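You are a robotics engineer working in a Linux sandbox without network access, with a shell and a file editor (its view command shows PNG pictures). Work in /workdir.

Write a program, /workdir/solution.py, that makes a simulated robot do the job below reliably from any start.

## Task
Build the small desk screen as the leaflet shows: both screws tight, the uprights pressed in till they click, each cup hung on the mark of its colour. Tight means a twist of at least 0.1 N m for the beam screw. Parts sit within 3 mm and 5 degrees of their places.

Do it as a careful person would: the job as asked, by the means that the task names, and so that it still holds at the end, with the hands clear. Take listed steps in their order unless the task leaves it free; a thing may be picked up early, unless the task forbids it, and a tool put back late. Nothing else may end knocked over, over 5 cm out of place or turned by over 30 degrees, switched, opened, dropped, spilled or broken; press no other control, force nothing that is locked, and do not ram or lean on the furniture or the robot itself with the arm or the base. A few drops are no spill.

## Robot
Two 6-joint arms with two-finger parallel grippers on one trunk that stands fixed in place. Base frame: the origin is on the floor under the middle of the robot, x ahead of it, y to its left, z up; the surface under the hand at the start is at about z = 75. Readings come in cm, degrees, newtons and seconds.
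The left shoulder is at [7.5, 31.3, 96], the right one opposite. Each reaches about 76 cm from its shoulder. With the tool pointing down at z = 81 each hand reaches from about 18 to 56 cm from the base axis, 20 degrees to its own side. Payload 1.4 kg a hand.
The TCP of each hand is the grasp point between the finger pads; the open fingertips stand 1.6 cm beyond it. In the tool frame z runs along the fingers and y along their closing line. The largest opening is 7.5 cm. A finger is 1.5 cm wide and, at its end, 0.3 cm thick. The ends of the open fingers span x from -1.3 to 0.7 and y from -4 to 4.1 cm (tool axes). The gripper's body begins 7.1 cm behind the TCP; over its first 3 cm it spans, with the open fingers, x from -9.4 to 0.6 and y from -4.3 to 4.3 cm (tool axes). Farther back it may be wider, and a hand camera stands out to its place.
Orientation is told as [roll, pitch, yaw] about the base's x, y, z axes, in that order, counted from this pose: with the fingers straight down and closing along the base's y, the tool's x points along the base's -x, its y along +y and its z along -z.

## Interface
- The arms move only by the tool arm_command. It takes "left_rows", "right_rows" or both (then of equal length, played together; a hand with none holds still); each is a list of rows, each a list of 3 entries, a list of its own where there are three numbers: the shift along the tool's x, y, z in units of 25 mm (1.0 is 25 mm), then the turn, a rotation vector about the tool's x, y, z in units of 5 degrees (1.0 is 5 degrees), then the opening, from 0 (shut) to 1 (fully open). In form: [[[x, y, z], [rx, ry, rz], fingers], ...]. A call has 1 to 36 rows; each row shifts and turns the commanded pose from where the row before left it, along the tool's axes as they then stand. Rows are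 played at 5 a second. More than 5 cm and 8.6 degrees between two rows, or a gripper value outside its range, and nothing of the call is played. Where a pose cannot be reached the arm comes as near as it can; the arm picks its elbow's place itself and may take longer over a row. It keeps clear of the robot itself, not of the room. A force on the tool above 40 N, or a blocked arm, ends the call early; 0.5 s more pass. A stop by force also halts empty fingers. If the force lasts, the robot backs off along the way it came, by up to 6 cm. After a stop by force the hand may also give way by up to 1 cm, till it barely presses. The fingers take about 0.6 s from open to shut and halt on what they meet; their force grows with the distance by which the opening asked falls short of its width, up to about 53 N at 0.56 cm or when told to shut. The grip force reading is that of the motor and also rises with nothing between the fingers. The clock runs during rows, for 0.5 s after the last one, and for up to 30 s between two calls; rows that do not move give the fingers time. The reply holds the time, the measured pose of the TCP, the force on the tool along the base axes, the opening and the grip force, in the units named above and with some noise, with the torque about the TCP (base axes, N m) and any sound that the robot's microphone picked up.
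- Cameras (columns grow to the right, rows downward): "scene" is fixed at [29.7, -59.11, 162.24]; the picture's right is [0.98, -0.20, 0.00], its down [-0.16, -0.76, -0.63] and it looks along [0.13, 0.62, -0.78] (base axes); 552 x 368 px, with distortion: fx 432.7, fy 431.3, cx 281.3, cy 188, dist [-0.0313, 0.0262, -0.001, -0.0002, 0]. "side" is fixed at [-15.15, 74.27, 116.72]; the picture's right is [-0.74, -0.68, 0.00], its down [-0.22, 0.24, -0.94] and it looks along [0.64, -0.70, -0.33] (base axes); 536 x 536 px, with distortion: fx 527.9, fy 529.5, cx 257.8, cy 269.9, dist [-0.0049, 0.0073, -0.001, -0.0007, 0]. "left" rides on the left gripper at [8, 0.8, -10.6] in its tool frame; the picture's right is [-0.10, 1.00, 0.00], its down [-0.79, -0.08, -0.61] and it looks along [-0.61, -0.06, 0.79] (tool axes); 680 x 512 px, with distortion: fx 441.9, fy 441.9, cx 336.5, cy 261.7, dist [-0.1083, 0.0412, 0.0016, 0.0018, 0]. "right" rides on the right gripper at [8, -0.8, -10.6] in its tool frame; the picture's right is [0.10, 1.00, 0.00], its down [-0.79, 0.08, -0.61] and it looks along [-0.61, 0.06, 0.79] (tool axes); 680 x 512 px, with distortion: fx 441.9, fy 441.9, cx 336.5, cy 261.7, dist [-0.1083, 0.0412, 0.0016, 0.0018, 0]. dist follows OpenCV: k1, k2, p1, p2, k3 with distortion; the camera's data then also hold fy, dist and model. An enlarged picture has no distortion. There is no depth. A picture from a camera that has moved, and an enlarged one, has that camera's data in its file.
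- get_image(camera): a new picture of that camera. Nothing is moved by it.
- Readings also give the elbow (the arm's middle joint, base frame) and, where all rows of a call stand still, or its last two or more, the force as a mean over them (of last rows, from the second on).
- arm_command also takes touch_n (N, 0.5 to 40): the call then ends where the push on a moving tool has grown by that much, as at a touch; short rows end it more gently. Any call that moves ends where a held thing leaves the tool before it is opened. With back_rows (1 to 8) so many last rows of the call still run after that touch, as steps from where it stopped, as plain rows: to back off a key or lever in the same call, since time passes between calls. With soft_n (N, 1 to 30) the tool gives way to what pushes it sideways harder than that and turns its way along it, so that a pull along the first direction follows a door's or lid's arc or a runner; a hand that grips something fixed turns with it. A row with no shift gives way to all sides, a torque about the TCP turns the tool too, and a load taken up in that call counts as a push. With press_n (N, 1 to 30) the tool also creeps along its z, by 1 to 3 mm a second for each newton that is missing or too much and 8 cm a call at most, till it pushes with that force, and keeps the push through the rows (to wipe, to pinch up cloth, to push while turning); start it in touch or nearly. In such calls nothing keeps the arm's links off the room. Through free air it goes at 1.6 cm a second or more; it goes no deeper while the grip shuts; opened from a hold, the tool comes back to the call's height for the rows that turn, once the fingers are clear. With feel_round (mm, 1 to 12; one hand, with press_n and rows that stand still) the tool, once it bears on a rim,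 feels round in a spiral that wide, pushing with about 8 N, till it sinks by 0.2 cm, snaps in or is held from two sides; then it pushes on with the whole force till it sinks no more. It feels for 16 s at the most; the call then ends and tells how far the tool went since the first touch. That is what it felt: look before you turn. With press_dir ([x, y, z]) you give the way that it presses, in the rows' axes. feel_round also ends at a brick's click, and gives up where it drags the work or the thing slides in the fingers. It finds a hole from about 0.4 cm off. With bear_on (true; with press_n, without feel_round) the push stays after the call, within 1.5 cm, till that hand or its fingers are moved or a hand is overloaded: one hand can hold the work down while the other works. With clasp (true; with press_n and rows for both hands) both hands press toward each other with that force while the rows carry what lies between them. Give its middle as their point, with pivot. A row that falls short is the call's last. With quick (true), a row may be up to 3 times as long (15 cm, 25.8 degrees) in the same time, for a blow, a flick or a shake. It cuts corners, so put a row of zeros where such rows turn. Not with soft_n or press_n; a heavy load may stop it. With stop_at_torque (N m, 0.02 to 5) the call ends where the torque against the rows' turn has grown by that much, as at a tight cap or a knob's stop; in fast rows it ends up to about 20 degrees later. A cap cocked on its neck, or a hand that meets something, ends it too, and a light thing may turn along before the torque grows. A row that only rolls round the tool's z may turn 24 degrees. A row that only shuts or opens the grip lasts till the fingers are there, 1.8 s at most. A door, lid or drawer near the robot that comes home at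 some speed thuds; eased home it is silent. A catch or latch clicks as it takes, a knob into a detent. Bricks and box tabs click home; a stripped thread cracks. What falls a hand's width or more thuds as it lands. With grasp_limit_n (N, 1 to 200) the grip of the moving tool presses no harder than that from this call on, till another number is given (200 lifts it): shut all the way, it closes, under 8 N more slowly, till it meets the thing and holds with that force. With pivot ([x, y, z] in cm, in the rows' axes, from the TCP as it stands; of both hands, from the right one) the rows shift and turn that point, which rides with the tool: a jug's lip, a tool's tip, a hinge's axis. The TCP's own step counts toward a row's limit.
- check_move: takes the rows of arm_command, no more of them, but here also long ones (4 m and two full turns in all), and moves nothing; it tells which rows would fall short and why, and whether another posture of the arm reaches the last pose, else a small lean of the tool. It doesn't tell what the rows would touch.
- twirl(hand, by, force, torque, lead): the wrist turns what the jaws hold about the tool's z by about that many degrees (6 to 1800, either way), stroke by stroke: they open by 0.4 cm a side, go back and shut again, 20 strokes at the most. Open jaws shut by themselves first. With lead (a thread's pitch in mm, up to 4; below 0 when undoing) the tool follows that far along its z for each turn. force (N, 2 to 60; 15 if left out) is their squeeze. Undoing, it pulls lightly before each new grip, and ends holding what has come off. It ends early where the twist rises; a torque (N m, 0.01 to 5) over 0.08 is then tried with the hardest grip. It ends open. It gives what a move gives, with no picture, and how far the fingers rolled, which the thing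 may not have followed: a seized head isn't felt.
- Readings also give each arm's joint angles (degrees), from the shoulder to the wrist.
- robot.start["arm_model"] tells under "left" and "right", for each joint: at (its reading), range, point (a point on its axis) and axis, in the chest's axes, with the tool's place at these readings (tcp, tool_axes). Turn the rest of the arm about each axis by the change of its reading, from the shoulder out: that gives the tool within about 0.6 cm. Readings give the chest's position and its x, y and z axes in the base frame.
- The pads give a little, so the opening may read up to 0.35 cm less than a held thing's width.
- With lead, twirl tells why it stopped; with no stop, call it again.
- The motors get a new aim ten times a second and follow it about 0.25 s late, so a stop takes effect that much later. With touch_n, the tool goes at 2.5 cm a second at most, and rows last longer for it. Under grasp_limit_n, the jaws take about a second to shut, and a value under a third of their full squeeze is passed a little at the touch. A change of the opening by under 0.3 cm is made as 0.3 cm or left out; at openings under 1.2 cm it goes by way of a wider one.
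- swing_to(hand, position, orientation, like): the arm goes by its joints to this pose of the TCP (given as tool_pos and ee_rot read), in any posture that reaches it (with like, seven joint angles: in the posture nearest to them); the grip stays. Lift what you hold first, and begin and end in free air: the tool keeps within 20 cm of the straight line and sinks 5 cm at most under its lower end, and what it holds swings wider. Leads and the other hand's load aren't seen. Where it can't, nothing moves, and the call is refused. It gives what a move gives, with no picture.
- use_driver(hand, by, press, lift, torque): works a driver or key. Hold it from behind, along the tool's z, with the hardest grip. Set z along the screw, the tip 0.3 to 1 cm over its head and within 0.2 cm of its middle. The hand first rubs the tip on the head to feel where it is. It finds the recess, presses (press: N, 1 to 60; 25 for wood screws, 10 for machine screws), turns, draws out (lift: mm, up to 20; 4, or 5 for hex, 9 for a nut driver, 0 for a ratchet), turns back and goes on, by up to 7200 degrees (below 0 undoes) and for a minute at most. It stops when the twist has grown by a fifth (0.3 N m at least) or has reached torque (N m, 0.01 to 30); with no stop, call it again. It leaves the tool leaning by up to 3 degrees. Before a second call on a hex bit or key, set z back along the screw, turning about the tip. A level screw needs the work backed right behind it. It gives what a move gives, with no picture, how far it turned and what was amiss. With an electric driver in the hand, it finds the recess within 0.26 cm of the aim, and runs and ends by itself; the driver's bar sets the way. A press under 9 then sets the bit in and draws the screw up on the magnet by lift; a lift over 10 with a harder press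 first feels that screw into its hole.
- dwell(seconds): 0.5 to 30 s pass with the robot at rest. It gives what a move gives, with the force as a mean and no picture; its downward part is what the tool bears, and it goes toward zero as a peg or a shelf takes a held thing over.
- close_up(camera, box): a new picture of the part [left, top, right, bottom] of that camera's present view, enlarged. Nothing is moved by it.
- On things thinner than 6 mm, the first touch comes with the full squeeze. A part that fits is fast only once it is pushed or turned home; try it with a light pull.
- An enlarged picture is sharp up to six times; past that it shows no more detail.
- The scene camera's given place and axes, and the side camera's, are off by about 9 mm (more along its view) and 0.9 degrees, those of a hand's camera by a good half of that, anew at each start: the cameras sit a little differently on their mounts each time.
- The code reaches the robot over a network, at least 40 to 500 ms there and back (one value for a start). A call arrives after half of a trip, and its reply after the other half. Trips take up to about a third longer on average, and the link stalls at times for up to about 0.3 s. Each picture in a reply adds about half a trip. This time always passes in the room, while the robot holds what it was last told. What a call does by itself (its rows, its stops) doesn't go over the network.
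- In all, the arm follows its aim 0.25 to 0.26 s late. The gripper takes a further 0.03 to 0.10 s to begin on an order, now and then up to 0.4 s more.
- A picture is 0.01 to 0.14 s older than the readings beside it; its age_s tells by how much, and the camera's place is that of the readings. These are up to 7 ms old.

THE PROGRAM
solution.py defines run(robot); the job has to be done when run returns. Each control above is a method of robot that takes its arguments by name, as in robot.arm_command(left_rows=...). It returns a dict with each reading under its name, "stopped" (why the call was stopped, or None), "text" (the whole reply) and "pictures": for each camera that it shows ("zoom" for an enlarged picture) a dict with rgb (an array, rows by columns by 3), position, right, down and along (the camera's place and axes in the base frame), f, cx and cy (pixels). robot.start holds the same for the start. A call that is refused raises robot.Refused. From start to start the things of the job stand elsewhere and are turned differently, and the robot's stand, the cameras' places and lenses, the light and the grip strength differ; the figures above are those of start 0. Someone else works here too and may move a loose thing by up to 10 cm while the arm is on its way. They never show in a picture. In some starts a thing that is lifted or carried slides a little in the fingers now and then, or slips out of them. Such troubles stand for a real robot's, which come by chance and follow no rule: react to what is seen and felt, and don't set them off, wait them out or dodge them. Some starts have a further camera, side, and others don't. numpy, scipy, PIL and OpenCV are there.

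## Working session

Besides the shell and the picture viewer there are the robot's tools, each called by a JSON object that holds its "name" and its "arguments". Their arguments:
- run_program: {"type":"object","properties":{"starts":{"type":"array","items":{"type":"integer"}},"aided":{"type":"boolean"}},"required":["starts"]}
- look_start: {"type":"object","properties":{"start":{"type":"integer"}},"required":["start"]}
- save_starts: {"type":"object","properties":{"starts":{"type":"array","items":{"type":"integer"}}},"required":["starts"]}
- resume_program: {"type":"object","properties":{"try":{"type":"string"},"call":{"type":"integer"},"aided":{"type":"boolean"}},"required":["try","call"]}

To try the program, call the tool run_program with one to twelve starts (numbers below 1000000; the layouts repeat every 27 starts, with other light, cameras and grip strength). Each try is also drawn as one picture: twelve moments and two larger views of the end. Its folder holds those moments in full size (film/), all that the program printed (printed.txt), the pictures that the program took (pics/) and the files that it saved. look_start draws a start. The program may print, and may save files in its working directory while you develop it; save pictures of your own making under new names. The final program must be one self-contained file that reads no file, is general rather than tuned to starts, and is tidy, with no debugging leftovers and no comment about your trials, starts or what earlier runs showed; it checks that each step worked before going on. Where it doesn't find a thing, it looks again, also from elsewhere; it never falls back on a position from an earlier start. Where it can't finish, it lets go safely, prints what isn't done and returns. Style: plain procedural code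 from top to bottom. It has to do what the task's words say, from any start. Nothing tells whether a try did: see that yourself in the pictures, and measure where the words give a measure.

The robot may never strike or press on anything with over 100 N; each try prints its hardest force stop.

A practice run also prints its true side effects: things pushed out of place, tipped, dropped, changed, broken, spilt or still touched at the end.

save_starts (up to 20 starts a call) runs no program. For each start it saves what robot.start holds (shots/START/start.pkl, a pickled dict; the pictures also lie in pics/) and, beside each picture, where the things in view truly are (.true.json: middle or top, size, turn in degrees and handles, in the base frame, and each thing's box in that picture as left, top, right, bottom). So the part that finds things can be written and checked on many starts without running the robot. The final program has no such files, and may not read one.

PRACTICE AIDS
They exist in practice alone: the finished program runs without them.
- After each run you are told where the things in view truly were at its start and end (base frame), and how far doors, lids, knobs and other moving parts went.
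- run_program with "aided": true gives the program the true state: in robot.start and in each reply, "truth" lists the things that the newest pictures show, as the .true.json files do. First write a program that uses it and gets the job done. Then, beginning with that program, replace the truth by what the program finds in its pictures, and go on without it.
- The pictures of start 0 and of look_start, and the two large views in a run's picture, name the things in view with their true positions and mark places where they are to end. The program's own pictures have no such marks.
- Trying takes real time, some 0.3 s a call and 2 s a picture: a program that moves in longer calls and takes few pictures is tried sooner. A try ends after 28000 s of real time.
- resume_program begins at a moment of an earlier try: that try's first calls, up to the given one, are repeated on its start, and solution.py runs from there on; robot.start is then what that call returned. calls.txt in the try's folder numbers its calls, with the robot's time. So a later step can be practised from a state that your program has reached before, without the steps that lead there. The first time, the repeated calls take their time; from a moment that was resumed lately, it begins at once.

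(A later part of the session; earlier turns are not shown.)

```bash
cd /workdir; ls; ls dev runs; ls /tmp/*.pkl; wc -l dev/*.py
```

```text
dev
pics
runs
shots
solution.py
start0
dev:
ba.py
base0.py
devlib.py
fing.pkl
fing.py
geo.py
kin0.py
mont.py
parts0.py
see.py
shapes.py
t.py

runs:
002_start7
003_start0
004_start4
005_start4
006_start4
007_start6
008_start4
009_start0
009_start1
009_start2
009_start8
/tmp/ba_4_4.pkl
/tmp/ba_5_4.pkl
/tmp/ba_9_0.pkl
/tmp/ba_9_1.pkl
/tmp/ba_9_2.pkl
/tmp/ba_9_8.pkl
   30 dev/ba.py
   83 dev/base0.py
   61 dev/devlib.py
   78 dev/fing.py
   86 dev/geo.py
   35 dev/kin0.py
   24 dev/mont.py
   29 dev/parts0.py
  175 dev/see.py
   73 dev/shapes.py
   17 dev/t.py
  691 total
```

```bash
cd /workdir/dev; cat geo.py shapes.py see.py
```

```text
import cv2
import numpy as np

# ---------------------------------------------------------------- geometry (cm, degrees)

HANDS = ("left", "right")
SIDE = {"left": 1, "right": -1}
OTHER = {"left": "right", "right": "left"}
TABLE = 75.0
X, Y, Z = np.eye(3)
DOWN = np.diag([-1.0, 1.0, -1.0])


def unit(v):
    return v / (np.linalg.norm(v, axis=-1, keepdims=True) + 1e-12)


def turn(axis, degrees):
    return cv2.Rodrigues(np.asarray(axis, float) * np.radians(degrees))[0]


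def turn_vector(R):
    """The rotation vector of R, in degrees."""
    v = np.array([R[2, 1] - R[1, 2], R[0, 2] - R[2, 0], R[1, 0] - R[0, 1]]) / 2
    sine, cosine = np.linalg.norm(v), (np.trace(R) - 1) / 2
    if cosine < -0.99:
        return np.degrees(cv2.Rodrigues(np.ascontiguousarray(R))[0].ravel())
    return unit(v) * np.degrees(np.arctan2(sine, cosine))


def pose(R=np.eye(3), p=(0, 0, 0)):
    T = np.eye(4)
    T[:3, :3], T[:3, 3] = R, p
    return T


def shift(x=0.0, y=0.0, z=0.0):
    return pose(p=(x, y, z))


def spin(axis, degrees):
    return pose(turn(axis, degrees))


def flat_pose(x, y, yaw, z=TABLE):
    return pose(turn(Z, yaw), (x, y, z))


def inverse(T):
    return pose(T[:3, :3].T, -T[:3, :3].T @ T[:3, 3])


def apply(T, points):
    return np.asarray(points, float) @ T[:3, :3].T + T[:3, 3]


def nudge(v):
    """The pose of a small motion: three shifts, then a rotation vector."""
    return pose(turn(v[3:], 1.0), v[:3])


def gap(A, B):
    """The small motion, in A's axes, that leads from A to B."""
    D = inverse(A) @ B
    return np.r_[D[:3, 3], turn_vector(D[:3, :3])]


def carry_over(T):
    """The matrix that tells a small motion of frame T in the axes that T is given in."""
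    R, p = T[:3, :3], T[:3, 3]
    A = np.zeros((6, 6))
    A[:3, :3] = A[3:, 3:] = R
    A[:3, 3:] = np.radians(np.cross(p, R.T).T)
    return A


def yaw_of(T):
    return np.degrees(np.arctan2(T[1, 0], T[0, 0]))


def tilt_of(T):
    return np.degrees(np.arccos(np.clip(T[2, 2], -1, 1)))


def wrap(degrees, period=360.0):
    return (degrees + period / 2) % period - period / 2
from geo import *
# ---------------------------------------------------------------- outlines of things
# An outline is a table of edge points: core point, tangent, the normals of the two faces that
# meet there, the rounding radius, a weight and the point's number along its edge.

STEP = 0.1


def edge_rows(points, tangent, first, second, radius, weight):
    rows = np.zeros((len(points), 15))
    rows[:, 3:6], rows[:, 6:9], rows[:, 9:12] = tangent, first, second
    rows[:, 0:3] = points - radius * (rows[:, 6:9] + rows[:, 9:12])
    rows[:, 12], rows[:, 13], rows[:, 14] = radius, weight, np.arange(len(points)) - len(points) // 2
    return rows


def line(a, b, first=Z, second=Z, radius=0.0, weight=1.0):
    a, b = np.array(a, float), np.array(b, float)
    length = np.linalg.norm(b - a)
    half = max(0, int((length / 2 - radius - 0.06) / STEP))
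    along = length / 2 + STEP * np.arange(-half, half + 1)
    return edge_rows(a + along[:, None] * unit(b - a), unit(b - a), first, second, radius, weight)


def ring(centre, size, face=Z, hole=False, radius=0.0, weight=1.0, arc=(0, 360)):
    count = max(4, int(max(48 / 360, np.radians(size) / STEP) * (arc[1] - arc[0])))
    angle = np.radians(arc[0] + (np.arange(count) + 0.5) / count * (arc[1] - arc[0]))
    out = np.c_[np.cos(angle), np.sin(angle), 0 * angle]
    return edge_rows(centre + size * out, np.cross(Z, out), face, -out if hole else out, radius, weight)


def rod(x, y, size, low, high, weight=1.0):
    rows = line((x, y, low), (x, y, high), 0 * Z, 0 * Z, 0.0, weight)
    rows[:, 12] = size
    return np.vstack([rows, rows * np.r_[np.ones(12), -1, 1, 1]])


def block_edges(low, high, radius=0.0, base=1.0):
    ends, rows = np.array([low, high], float), []
    for axis in range(3):
        u, v = (axis + 1) % 3, (axis + 2) % 3
        for i, j in ((0, 0), (0, 1), (1, 0), (1, 1)):
            a, b = ends.copy()
            a[u] = b[u] = ends[i, u]
            a[v] = b[v] = ends[j, v]
            weight = base if axis != 2 and a[2] == low[2] else 1.0
            rows.append(line(a, b, np.eye(3)[u] * (2 * i - 1), np.eye(3)[v] * (2 * j - 1), radius, weight))
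    return np.vstack(rows)


def rounded_rim(x, y, corner, z, face=Z, radius=0.0, weight=1.0, hole=False):
    """The rim of a rectangle with round corners that spans the ranges x and y at height z."""
    rows, out = [], -1 if hole else 1
    for i, sign in enumerate((-1, 1)):
        rows.append(line((x[0] + corner, y[i], z), (x[1] - corner, y[i], z), face, out * sign * Y, radius, weight))
        rows.append(line((x[i], y[0] + corner, z), (x[i], y[1] - corner, z), face, out * sign * X, radius, weight))
    if corner > 0.6:
        for k, (i, j) in enumerate(((1, 1), (0, 1), (0, 0), (1, 0))):
            centre = np.array([x[i] + corner * (1 - 2 * i), y[j] + corner * (1 - 2 * j), z])
            rows.append(ring(centre, corner, face, hole, radius, weight, (90 * k, 90 * k + 90)))
    return np.vstack(rows)


def box(low, high):
    return ("box", np.array(low, float), np.array(high, float))


def drum(x, y, size, low, high):
    return ("drum", np.array([x - size, y - size, low], float), np.array([x + size, y + size, high], float))


def shape(solids, edges):
    return {"solids": solids, "edges": np.vstack(edges)}
from shapes import *
# ---------------------------------------------------------------- fitting an outline to pictures

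DIRECTIONS = 12


def make_view(picture):
    """A picture with its lens, and for each edge direction the distance to the nearest such edge."""
    rgb = picture["rgb"].astype(np.float32)
    level = np.log(cv2.GaussianBlur(rgb, (0, 0), 1.2) + 0.25 * rgb.mean() + 2)
    gx = cv2.Sobel(level, cv2.CV_32F, 1, 0, scale=1 / 8)
    gy = cv2.Sobel(level, cv2.CV_32F, 0, 1, scale=1 / 8)
    channel = (gx * gx + gy * gy).argmax(2)[..., None]
    gx, gy = np.take_along_axis(gx, channel, 2)[..., 0], np.take_along_axis(gy, channel, 2)[..., 0]
    floor = max(0.006, 2.2 * np.percentile(np.hypot(gx, gy)[::3, ::3], 35))
    edges = cv2.Canny((gx * 2e4).astype(np.int16), (gy * 2e4).astype(np.int16), floor * 2e4, floor * 4e4, L2gradient=True) > 0
    angle = np.arctan2(gy, gx) * DIRECTIONS / np.pi
    reach = [cv2.distanceTransform((~(edges & (abs(wrap(angle - k, DIRECTIONS)) < 1.1))).astype(np.uint8), cv2.DIST_L2, 3)
             for k in range(DIRECTIONS)]
    return {"rgb": rgb, "smooth": cv2.GaussianBlur(rgb, (0, 0), 0.8), "reach": np.minimum(reach, 250).astype(np.uint8),
            "floor": floor, "f": np.array([picture["f"], picture.get("fy", picture["f"])]),
            "centre": np.array([picture["cx"], picture["cy"]]), "dist": np.array(picture.get("dist", np.zeros(5))),
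            "size": np.array(rgb.shape[1::-1]), "free": np.ones(rgb.shape[:2], bool)}


def project(view, points):
    """Pixels of points given in the camera's axes."""
    k1, k2, p1, p2, _ = view["dist"]
    depth = np.maximum(points[..., 2], 0.5)
    x, y = np.clip(points[..., 0] / depth, -3, 3), np.clip(points[..., 1] / depth, -3, 3)
    rr = x * x + y * y
    bend = 1 + k1 * rr + k2 * rr * rr
    return np.stack([x * bend + 2 * p1 * x * y + p2 * (rr + 2 * x * x),
                     y * bend + p1 * (rr + 2 * y * y) + 2 * p2 * x * y], -1) * view["f"] + view["centre"]


def hidden(points, eye, solids):
    """Which points a solid hides from the eye; solids are (pose, kind, low corner, high corner)."""
    covered = np.zeros(len(points), bool)
    for T, kind, low, high in solids:
        start = apply(inverse(T), eye) - (low + high) / 2
        ray = (points - eye) @ T[:3, :3]
        ray[abs(ray) < 1e-9] = 1e-9
        half = np.maximum((high - low) / 2 - 0.02, 0.01)
        a, b = (-half - start) / ray, (half - start) / ray
        enter, leave = np.minimum(a, b).max(1), np.maximum(a, b).min(1)
        if kind == "drum":
            square, dot = (ray[:, :2] ** 2).sum(1), ray[:, :2] @ start[:2]
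            root = np.sqrt(np.maximum(dot * dot - square * (start[:2] @ start[:2] - half[0] ** 2), 0))
            enter, leave = np.maximum(enter, (-dot - root) / square), np.minimum(leave, (-dot + root) / square)
        length = np.linalg.norm(ray, axis=1)
        covered |= (np.minimum(leave, 1) - np.maximum(enter, 0)) * length > 0.15
    return covered


def visible_edges(view, outline, T, solids, spacing=4.0):
    """Edge points of an outline at pose T (in the camera's axes) that the picture should show."""
    rows = outline["edges"]
    eye = inverse(T)[:3, 3]
    sight = eye - rows[:, :3]
    distance = np.linalg.norm(sight, axis=1)
    sight /= distance[:, None]
    across = np.cross(rows[:, 3:6], sight)
    pixels = STEP * view["f"][0] * np.linalg.norm(across, axis=1) / distance
    stride = np.minimum(2 ** np.ceil(np.log2(np.maximum(spacing / (pixels + 1e-6), 1))), 32)
    first, second = (rows[:, 6:9] * sight).sum(1), (rows[:, 9:12] * sight).sum(1)
    round_side = ~rows[:, 6:9].any(1)
    keep = (rows[:, 14] % stride == 0) & (round_side | (np.maximum(first, second) > 0.04))
    corner = unit(rows[:, 6:9] + rows[:, 9:12])
    rim = round_side | (np.minimum(first, second) < 0)
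    out = unit(across) * np.where((across * corner).sum(1) < 0, -1, 1)[:, None]
    local = (rows[:, :3] + rows[:, 12:13] * np.where(rim[:, None], out, corner))[keep]
    rows, rim = rows[keep], rim[keep]
    points = apply(T, local)
    at = project(view, points)
    keep = (points[:, 2] > 3) & (at > 4).all(1) & (at < view["size"] - 5).all(1)
    keep[keep] = view["free"][at[keep, 1].astype(int), at[keep, 0].astype(int)]
    keep[keep] = ~hidden(points[keep], np.zeros(3), [(T,) + s for s in outline["solids"]] + solids)
    weight = rows[:, 13] * np.where(rim | (rows[:, 12] < 0.05), 1.0, 0.3)
    return {"local": local[keep], "tangent": rows[keep, 3:6], "weight": weight[keep], "rim": rim[keep],
            "span": (stride * STEP)[: 0] if False else None}


def edge_pixels(view, edges, T):
    """Where the edge points fall, their normals there, and how the pixels follow a small motion of T."""
    local, R = edges["local"], T[:3, :3]
    points = apply(T, local)
    at = project(view, points)
    along = unit(project(view, points + 0.01 * edges["tangent"] @ R.T) - at)
    moves = np.concatenate([np.broadcast_to(np.eye(3), (len(local), 3, 3)),
                            np.radians(np.cross(np.eye(3), local[:, None, :]))], 1) @ R.T
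    slope = (project(view, points[:, None, :] + 0.001 * moves) - at[:, None, :]) / 0.001
    return at, np.c_[-along[:, 1], along[:, 0]], slope, points[:, 2]


def edge_misses(view, at, normal):
    """Distance from each pixel to the nearest edge of the picture that runs the same way."""
    direction = np.round(np.arctan2(normal[:, 1], normal[:, 0]) * DIRECTIONS / np.pi).astype(int) % DIRECTIONS
    u, v = np.moveaxis(np.clip(at + 0.5, 0, view["size"] - 1).astype(int), -1, 0)
    return view["reach"][direction, v, u].astype(np.float32)


def search_pose(view, outline, T, cover, solids, rng):
    """Try many poses round T, spread as its covariance says, and narrow in on the best."""
    root = np.linalg.cholesky(cover + 1e-9 * np.eye(6))
    edges = visible_edges(view, outline, T, solids, 5.0)
    if len(edges["local"]) < 8:
        return T
    pick = rng.permutation(len(edges["local"]))[:300]
    edges = {key: value[pick] for key, value in edges.items() if value is not None}
    at, normal, slope, _ = edge_pixels(view, edges, T)
    slope = np.einsum("ij,nik->jnk", root, slope).astype(np.float32)
    weight = edges["weight"] / edges["weight"].sum()
    spread = np.sqrt((slope ** 2).sum(2).mean(1).sum())
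    if spread < 1.0:
        return T
    tries, heat = rng.normal(size=(3000, 6)) * 1.2, 1.0
    for width in np.geomspace(max(spread / 4, 2.0), 1.3, 7):
        moved = at + np.tensordot(tries.astype(np.float32), slope, 1)
        score = (1 / (1 + (edge_misses(view, moved, normal) / width) ** 2)) @ weight - 0.004 * (tries ** 2).sum(1)
        order = np.argsort(-score)
        best, heat = tries[order[:60]], heat * 0.65
        parents = best[(rng.random(900) ** 2 * 60).astype(int)]
        sizes = np.linalg.svd(slope.reshape(6, -1) / np.sqrt(len(at)), full_matrices=False)
        steps = np.minimum(0.6, width / (sizes[1] + 1e-6)) * rng.normal(size=(900, 6)) * rng.uniform(0.2, 1, (900, 1))
        tries = np.vstack([best, parents + steps @ sizes[0].T])
    return T @ nudge(root @ best[0])


def find_edges(view, at, normal, reach):
    """For each point, the offset along its normal of the likeliest edge, and whether there is one."""
    offsets = np.arange(-2 * reach - 3, 2 * reach + 3.1) / 2
    along = np.c_[normal[:, 1], -normal[:, 0]]
    strip = at[:, None, :] + offsets[None, :, None] * normal[:, None, :]
    profile = sum(cv2.remap(view["smooth"], (strip + k * along[:, None, :]).astype(np.float32), None, cv2.INTER_CUBIC,
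                            borderMode=cv2.BORDER_REPLICATE) for k in (-1.5, 0, 1.5)) / 3
    slope = np.linalg.norm(profile[:, 4:] - profile[:, :-4], axis=2) / 2 / np.sqrt(3)
    contrast = slope / (profile[:, 2:-2].mean(2) + 0.25 * view["rgb"].mean() + 2) / view["floor"]
    before, here, after = slope[:, :-2], slope[:, 1:-1], slope[:, 2:]
    peak = (here >= before) & (here > after) & (contrast[:, 1:-1] > 0.8)
    place = offsets[3:-3] + 0.25 * (before - after) / np.minimum(before - 2 * here + after, -1e-6)
    merit = peak * np.minimum(contrast[:, 1:-1], 6) ** 0.5 * np.exp(-0.5 * (offsets[3:-3] / (0.5 * reach)) ** 2)
    best, index = merit.argmax(1), np.arange(len(at))
    return place[index, best], peak[index, best], np.minimum(contrast[:, 1:-1][index, best] / 3, 1)


def refine_pose(views, outline, T, prior, cover, solids, reaches=(5, 4, 3, 2, 2)):
    """Pull the outline onto the edges of pictures taken from one place.

    Gives the pose, what the pictures say about it (a matrix and a vector of information),
    the share of the outline that was found, and the number of points looked for.
    """
    belief = np.linalg.inv(cover + 1e-9 * np.eye(6))
    for reach in reaches:
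        matrix, vector, found, sought, count = np.zeros((6, 6)), np.zeros(6), 0.0, 1e-9, 0
        for view in views:
            edges = visible_edges(view, outline, T, solids)
            if len(edges["local"]) < 4:
                continue
            at, normal, slope, depth = edge_pixels(view, edges, T)
            offset, there, sharp = find_edges(view, at, normal, reach)
            rows = np.einsum("nik,nk->ni", slope, normal)
            scale = view["f"][0] / depth
            error = np.hypot(0.35, 0.012 * scale)
            width = np.maximum(0.4 * reach, 2 * error)
            weight = edges["weight"] * there * sharp / (1 + (offset / width) ** 2) ** 2 / error ** 2
            weight *= np.minimum(0.25, 5 / scale / 1.5)
            matrix += rows.T @ (rows * weight[:, None])
            vector += rows.T @ (offset * weight)
            found += edges["weight"] @ (there & (abs(offset) < np.maximum(1.2, 2.5 * error)))
            sought += edges["weight"].sum()
            count += len(at)
        step = np.linalg.solve(matrix + belief, vector + belief @ gap(T, prior))
        T, vector = T @ nudge(step), vector - matrix @ step
    return T, matrix, vector, found / sought, count
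```

```bash
cd /workdir/dev; cat base0.py parts0.py devlib.py ba.py mont.py
```

```text
import numpy as np, pickle, time
import cv2
from scipy.spatial.transform import Rotation as Rot
np.set_printoptions(precision=2,suppress=True,linewidth=160)
DOWN=np.diag([-1.,1.,-1.])
SIDE={'left':1,'right':-1}
def rotm(v): return cv2.Rodrigues(np.asarray(v,float))[0]
def rotv(R): return Rot.from_matrix(R).as_rotvec()
def Rx(d): return rotm([np.radians(d),0,0])
def Ry(d): return rotm([0,np.radians(d),0])
def Rz(d): return rotm([0,0,np.radians(d)])
def pose(R=None,p=(0,0,0)):
    T=np.eye(4)
    if R is not None: T[:3,:3]=R
    T[:3,3]=p
    return T
def inv(T): return pose(T[:3,:3].T,-T[:3,:3].T@T[:3,3])
def rpy2R(a): return Rz(a[2])@Ry(a[1])@Rx(a[0])@DOWN
def R2rpy(R): return Rot.from_matrix(R@DOWN).as_euler('xyz',degrees=True)
def read_pose(r,h): return pose(rpy2R(r[h+'_ee_rot']),r[h+'_tool_pos'])
def canon(h,q):
    s=SIDE[h]
    return np.array([-s*q[0],q[1],q[3],q[4],s*(q[5]-90),s*q[6]])
def fk(h,a):
    T=pose(Rz(a[0]),[6,30*SIDE[h],96])@pose(Ry(a[1]),[2,0,0])@pose(Ry(a[2]-90),[0,0,26.4])@pose(Ry(a[3]-90),[24.5,0,6])@pose(Rx(a[4]),[0,0,-7.4])@pose(Rz(a[5]))@pose(DOWN,[-4.4,0,-16.63])
    return T
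def ik(h,T):
    R=T[:3,:3];z=R[:,2]
    w=T[:3,3]-16.63*z-4.4*R[:,0]-[6,30*SIDE[h],96]
    a1=np.degrees(np.arctan2(w[1],w[0]))
    B=Rz(-a1); w=B@w; z=B@z
    a5=np.degrees(np.arcsin(np.clip(z[1],-1,1)))
    pitch=np.arctan2(-z[0],-z[2])
    r=w[0]-2+7.4*np.sin(pitch); zz=w[2]+7.4*np.cos(pitch)
    d=np.hypot(r,zz); L1=26.4;L2=np.hypot(24.5,6)
    c=(d*d-L1*L1-L2*L2)/(2*L1*L2)
    e=np.arccos(np.clip(c,-1,1))
    a2=np.degrees(np.arctan2(r,zz)-np.arctan2(L2*np.sin(e),L1+L2*np.cos(e)))
    a3=np.degrees(e+np.arctan2(6,24.5))
    a4=np.degrees(pitch)+180-a2-a3
    M=(Rz(a1)@Ry(np.degrees(pitch))@Rx(a5)).T@R@DOWN
    a6=np.degrees(np.arctan2(M[1,0],M[0,0]))
    a=np.array([a1,a2,a3,a4,a5,a6])
    margin=min(88-abs(a4),88-abs(a5),118-abs(a6),175-a3,118-a2,a2+88,(L1+L2-d)*4)
    return a,margin
def cam_mount(h):
    s=SIDE[h]
    al=np.array([-0.6086,-0.0609*s,0.7911]); al/=np.linalg.norm(al)
    ri=np.array([-0.0995*s,0.995,0]); ri-=al*(ri@al); ri/=np.linalg.norm(ri)
    return pose(np.c_[ri,np.cross(al,ri),al],[8,0.8*s,-10.6])
def cam_pose(p): return pose(np.c_[p['right'],p['down'],p['along']],p['position'])
CMD={};GRIP={'left':1,'right':1}
def rows_to(h,T,step=1.5,turn=4.0,g=None,n=None):
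    A=CMD[h]; d=T[:3,3]-A[:3,3]; w=rotv(A[:3,:3].T@T[:3,:3])
    n=n or max(1,int(np.ceil(max(np.linalg.norm(d)/step,np.degrees(np.linalg.norm(w))/turn))))
    if g is not None: GRIP[h]=g
    rows=[];R=A[:3,:3]
    for i in range(n):
        rows.append([(R.T@d/n/2.5).tolist(),(np.degrees(w)/n/5).tolist(),GRIP[h]]); R=R@rotm(w/n)
    CMD[h]=T.copy()
    return rows
def show(tag,r,h):
    print(tag,r['time'],r[h+'_tool_pos'],r[h+'_ee_rot'],r[h+'_ft_force'],r[h+'_opening'],r[h+'_finger_force'],r['stopped'] or '',r.get('sound',''))
def mv(robot,h,T,tag='',step=1.5,g=None,n=None,**k):
    r=robot.arm_command(**{h+'_rows':rows_to(h,T,step,g=g,n=n)},**k); show(tag,r,h); return r
def sw(robot,h,T):
    r=robot.swing_to(hand=h,position=T[:3,3].tolist(),orientation=R2rpy(T[:3,:3]).tolist()); CMD[h]=T.copy(); return r
def aim(h,eye,target,near=None):
    al=np.array(target,float)-eye; al/=np.linalg.norm(al)
    a=np.cross(al,[0,0,1.]) if abs(al[2])<0.99 else np.array([0,1.,0]); a/=np.linalg.norm(a)
    best=None
    for ro in range(0,360,10):
        T=pose(np.c_[a,np.cross(al,a),al]@Rz(ro),eye)@inv(cam_mount(h))
        q,m=ik(h,T)
        sc=min(m,15)-0.02*abs(q[5])
        if best is None or sc>best[0]: best=(sc,T,m)
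    return best[1],best[2]
LOG=[]
def pic(robot,r,h,box=None):
    g=robot.get_image(camera=h) if box is None else robot.close_up(camera=h,box=[int(b) for b in box])
    p=list(g['pictures'].values())[0]
    LOG.append(dict(cam=h,box=box,pic=p,read={k:v for k,v in r.items() if k not in('pictures','truth')},truth=g.get('truth')))
    return p
from shapes import *
P=dict(plate=0.8,corner=1.5,stud=10.0,studr=0.6,studtop=4.8,studhole=0.28,tri0=-4.3,tri1=-2.0,triw=1.3,plater=0.05,footw=5.0,footl=17.0,
       spr=2.6,sph=3.0,sphole=0.72,sprr=0.05,
       post=17.3,bighole=0.72,small=0.33,beamw=2.0,beaml=19.,beamh=2.4,
       slatl=16.7,slatw=0.6,slath=4.4,slatr=0.1,railw=1.1,raill=19.,railh=1.4,railhole=0.47,mark=9.0,markw=1.9,
       uw=1.4,ut=1.05,flange=0.3,body=14.0,web=0.5,pin=0.43,pintop=15.6,webtop=14.2,peg=0.7,pegl=1.5,ubase=0.6,
       head=0.55,headh=0.4,shank=0.3,screwl=2.0,headr=0.08,blockl=9.25,blockw=4.0,blockh=2.2)
def build(P):
    g=type('G',(),P); S={}
    tri=[(-g.triw,g.tri1,g.plate),(g.triw,g.tri1,g.plate),(0,g.tri0,g.plate)]
    S['foot']=shape([box((-17,-5,0),(17,5,g.plate))]+[drum(x,0,g.studr,0,g.studtop) for x in(-g.stud,g.stud)],
        [rounded_rim((-g.footl,g.footl),(-g.footw,g.footw),g.corner,g.plate,Z,g.plater),rounded_rim((-g.footl,g.footl),(-g.footw,g.footw),g.corner,0,-Z,g.plater,0.3)]
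        +[line(tri[i],tri[i-1]) for i in range(3)]
        +[e for x in(-g.stud,g.stud) for e in(rod(x,0,g.studr,g.plate,g.studtop-0.1,0.5),ring((x,0,g.studtop),g.studr,radius=0.1),ring((x,0,g.studtop),g.studhole,hole=True))])
    S['spacer']=shape([drum(0,0,g.spr,0,g.sph)],[ring((0,0,g.sph),g.spr,radius=g.sprr),ring((0,0,0),g.spr,-Z,radius=g.sprr,weight=0.5),rod(0,0,g.spr,0,g.sph),ring((0,0,g.sph),g.sphole,hole=True,weight=0.5)])
    lo,hi=(-g.beaml,-g.beamw,0),(g.beaml,g.beamw,g.beamh)
    S['beam']=shape([box(lo,hi)],[block_edges(lo,hi,0.0,0.4)]+[ring((s*x,0,g.beamh),r,hole=True) for s in(-1,1) for x,r in((g.post,g.bighole),(g.stud,g.small))])
    lo,hi=(-g.slatl,-g.slatw,0),(g.slatl,g.slatw,g.slath)
    S['slat']=shape([box(lo,hi)],[block_edges(lo,hi,g.slatr,0.6)])
    lo,hi=(-g.raill,-g.railw,0),(g.raill,g.railw,g.railh)
    S['rail']=shape([box(lo,hi)],[block_edges(lo,hi,0.0,0.4)]+[ring((s*g.post,0,g.railh),g.railhole,hole=True) for s in(-1,1)]
        +[line((m*g.mark+s*g.markw,-1.1,g.railh),(m*g.mark+s*g.markw,1.1,g.railh)) for m in(-1,0,1) for s in(-1,1)])
    fl=[((-g.uw,-g.ut,0),(g.uw,g.flange-g.ut,g.body)),((-g.uw,g.ut-g.flange,0),(g.uw,g.ut,g.body))]
    S['upright']=shape([box(*f) for f in fl]+[box((-g.web,-0.75,0),(g.web,0.75,g.webtop)),box((-g.uw,-g.ut,0),(g.uw,g.ut,g.ubase)),drum(0,0,g.pin,g.body,g.pintop)],
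        [block_edges(*f) for f in fl]+[rod(0,0,g.pin,g.webtop,g.pintop-0.15),ring((0,0,g.pintop),g.pin,radius=0.15),rod(0,0,g.peg,-g.pegl,0)])
    S['screw']=shape([drum(0,0,g.head,0,g.headh),drum(0,0,g.shank,-g.screwl,0)],[ring((0,0,g.headh),g.head,radius=g.headr),ring((0,0,0),g.head,-Z),rod(0,0,g.head,0,g.headh),rod(0,0,g.shank,-g.screwl,0)])
    lo,hi=(-g.blockl,-g.blockw,0),(g.blockl,g.blockw,g.blockh)
    S['block']=shape([box(lo,hi)],[block_edges(lo,hi,0.03,0.4)])
    return S
from see import *
import pickle,glob,json,os
from scipy.spatial.transform import Rotation as Rot
np.set_printoptions(precision=2,suppress=True,linewidth=170)
KIND={'screen foot':('foot',2.4),'round spacer':('spacer',1.5),'short beam':('beam',1.2),'felt slat':('slat',2.2),'top rail':('rail',0.7),'grooved upright':('upright',7.05),'beam screw':('screw',-0.8),'fittings block':('block',1.1)}
def cam_pose(p): return pose(np.c_[p['right'],p['down'],p['along']],p['position'])
def ortho(T):
    u,_,v=np.linalg.svd(T[:3,:3]); return pose(u@v,T[:3,3])
def truth_of(start):
    seen={}
    for f in glob.glob(f'/workdir/shots/{start}/pics/*.true.json'):
        for t in json.load(open(f))['things']: seen[(t['name'],tuple(t['centre']))]=t
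    return [seen[k] for k in sorted(seen)]
def truth_poses(things):
    out=[]
    for t in things:
        if t['name'] in KIND:
            k,dz=KIND[t['name']]; c=t['centre']; out.append([k,flat_pose(c[0],c[1],t['yaw'],c[2]-dz)])
    return out
def draw(view,items,solids_of=None,gain=1.6,scale=1):
    im=(255*(np.clip(view['rgb'],0,255)/255)**(1/gain)).astype(np.uint8)[...,::-1]
    im=cv2.resize(im,None,fx=scale,fy=scale,interpolation=cv2.INTER_CUBIC)
    for i,(o,T) in enumerate(items):
        sol=[(T2,)+s for j,(o2,T2) in enumerate(items) if j!=i for s in o2['solids']]
        e=visible_edges(view,o,T,sol)
        if len(e['local'])==0: continue
        at,n,_,_=edge_pixels(view,e,T)
        off,there,_=find_edges(view,at,n,2)
        for p,ok in zip((at+0.5)*scale-0.5,there&(abs(off)<1.2)):
            cv2.circle(im,(int(p[0]*8),int(p[1]*8)),7,(0,255,0) if ok else (0,0,255),-1,cv2.LINE_AA,3)
    return im
def run_dir(n,st=None): return glob.glob(f'/workdir/runs/{n:03d}_start{"*" if st is None else st}')[0]
def picfiles(run): return sorted([f for f in glob.glob(f'{run}/pics/*.png') if '/000_' not in f],key=lambda f:int(f.split('/')[-1].split('_')[0]))
def run_log(n,st=None):
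    run=run_dir(n,st)
    L=pickle.load(open(run+'/log.pkl','rb'))
    if 'rgb' not in L[0]['pic']:
        for e,f in zip(L,picfiles(run)): e['pic']['rgb']=cv2.imread(f)[...,::-1].copy()
    return L
def cam_mount(h):
    s=SIDE[h]
    al=unit(np.array([-0.6093,-0.0598*s,0.7907])); ri=unit(np.array([-0.0976*s,0.9952,0])); ri=unit(ri-al*(ri@al))
    return pose(np.c_[ri,np.cross(al,ri),al],[7.955,0.782*s,-10.63])
FINGERS=pickle.load(open('/workdir/dev/fing.pkl','rb'))
def finger_mask(view,h,op,mount):
    V=FINGERS[0]; s=SIDE[h]; m=np.zeros(view['rgb'].shape[:2],np.uint8); Ti=inverse(mount)
    def px(p,sg):
        q=np.array(p)*[1,sg*s,1]+[0,sg*s*op/2,0]; q=np.vstack([np.linspace(q[i],q[i+1],6) for i in range(len(q)-1)])
        return project(view,apply(Ti,q))
    for o,i,sg in(('Ao','Ai',-1),('Bo','Bi',1)):
        cv2.fillPoly(m,[px(np.vstack([V[o],[[0.6,2.6,-7.2],[-9,0.3,-7.2]],V[i][::-1]]),sg).astype(np.int32)],1)
    cv2.fillPoly(m,[px([[0.7,-9,-6.3],[0.7,6,-6.3],[0.7,6,-9],[0.7,-9,-9],[0.7,-9,-6.3]],1).astype(np.int32)],1)
    k=int(0.12*view['f'][0]/13)+2
    view['free']=cv2.dilate(m,np.ones((2*k+1,2*k+1),np.uint8))==0
def merged(items):
    E=[];sol=[]
    for o,T in items:
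        e=o['edges'].copy(); e[:,:3]=apply(T,e[:,:3])
        for a in(3,6,9): e[:,a:a+3]=e[:,a:a+3]@T[:3,:3].T
        E.append(e); sol+=[(T,)+s for s in o['solids']]
    return dict(solids=[],edges=np.vstack(E)),sol
from devlib import *
import parts0,sys,mont
P=dict(parts0.P); S=parts0.build(P); rng=np.random.default_rng(0)
def load(n,st):
    L=run_log(n,st); W=truth_poses(truth_of(st))
    u=[T for k,T in W if k=='upright']
    W=[w for w in W if w[0]!='block']
    c=(u[0][:3,3]+u[1][:3,3])/2; R=u[0][:3,:3]; b=c+R@[3.65,-1.5,0]
    o,sol=merged([(S[k],T) for k,T in W]); views=[]
    for e in L:
        h=e['cam']; v=make_view(e['pic']); op=e['read'][h+'_opening']; M=FINGERS[1][(st,h)]
        finger_mask(v,h,op,M); v['e']={k:x for k,x in e.items() if k!='pic'}; v['C0']=ortho(cam_pose(e['pic'])); v['M']=M
        if e['box'] is not None:
            v['share']=views[-1].get('share',len(views)-1); v.pop('reach'); views.append(v); continue
        C=v['C0']@inverse(cam_mount(h))@M
        for sd,sa in((0.8,3.0),(0.4,0.6)):
            A=carry_over(C@inverse(M)); cov=A@np.diag([sd]*3+[sa]*3)**2@A.T
            best=None
            for k in range(3 if sa>1 else 1):
                T=search_pose(v,o,inverse(C),cov,[(inverse(C)@s[0],)+s[1:] for s in sol],rng)
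                T,I,b,share,cnt=refine_pose([v],o,T,inverse(C),cov,[(T@s[0],)+s[1:] for s in sol])
                if best is None or share>best[1]: best=(T,share,cnt)
            C=inverse(best[0])
        v['C']=C; v['q']=best[1:]; v.pop('reach'); views.append(v)
    for v in views:
        v['rgb']=v['rgb'].astype(np.uint8); v['smooth']=v['smooth'].astype(np.float16)
    print(n,st,' '.join(f"{v['q'][0]:.2f}/{v['q'][1]}" for v in views if 'q' in v))
    return dict(W=W,views=views)
for n,st in [(5,4),(4,4),(9,0),(9,1),(9,2),(9,8)][int(sys.argv[1])::2]:
    pickle.dump(load(n,st),open(f'/tmp/ba_{n}_{st}.pkl','wb'))
import sys,cv2,numpy as np,glob
def mont(files,cols,w,out='/tmp/g.png',gain=1.0):
    ims=[]
    for f in files:
        im=cv2.imread(f) if isinstance(f,str) else f
        h=int(w*512/680); im=cv2.resize(im,(w,h),interpolation=cv2.INTER_AREA if im.shape[1]>w else cv2.INTER_CUBIC)
        if gain!=1: im=(255*(im/255.)**(1/gain)).astype(np.uint8)
        if isinstance(f,str): cv2.putText(im,f.split('/')[-1][:-4],(3,14),0,0.45,(0,255,255),1)
        ims.append(im)
    while len(ims)%cols: ims.append(np.zeros_like(ims[0]))
    cv2.imwrite(out,np.vstack([np.hstack(ims[i:i+cols]) for i in range(0,len(ims),cols)]))
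def picfiles(n):
    run=glob.glob(f'/workdir/runs/{int(n):03d}_*')[0]
    return sorted([f for f in glob.glob(f'{run}/pics/*.png') if '/000_' not in f],key=lambda f:int(f.split('/')[-1].split('_')[0]))
if __name__=='__main__':
    import os
    if os.path.exists('/tmp/g.png'): os.remove('/tmp/g.png')
    fs=picfiles(sys.argv[1])
    cols,w=int(sys.argv[2]),int(sys.argv[3])
    ids=[]
    for a in sys.argv[4].split(','):
        if '-' in a: x,y=a.split('-'); ids+=range(int(x),int(y)+1)
        else: ids.append(int(a))
    mont([fs[i] for i in ids],cols,w,gain=float(sys.argv[5]) if len(sys.argv)>5 else 1)
```

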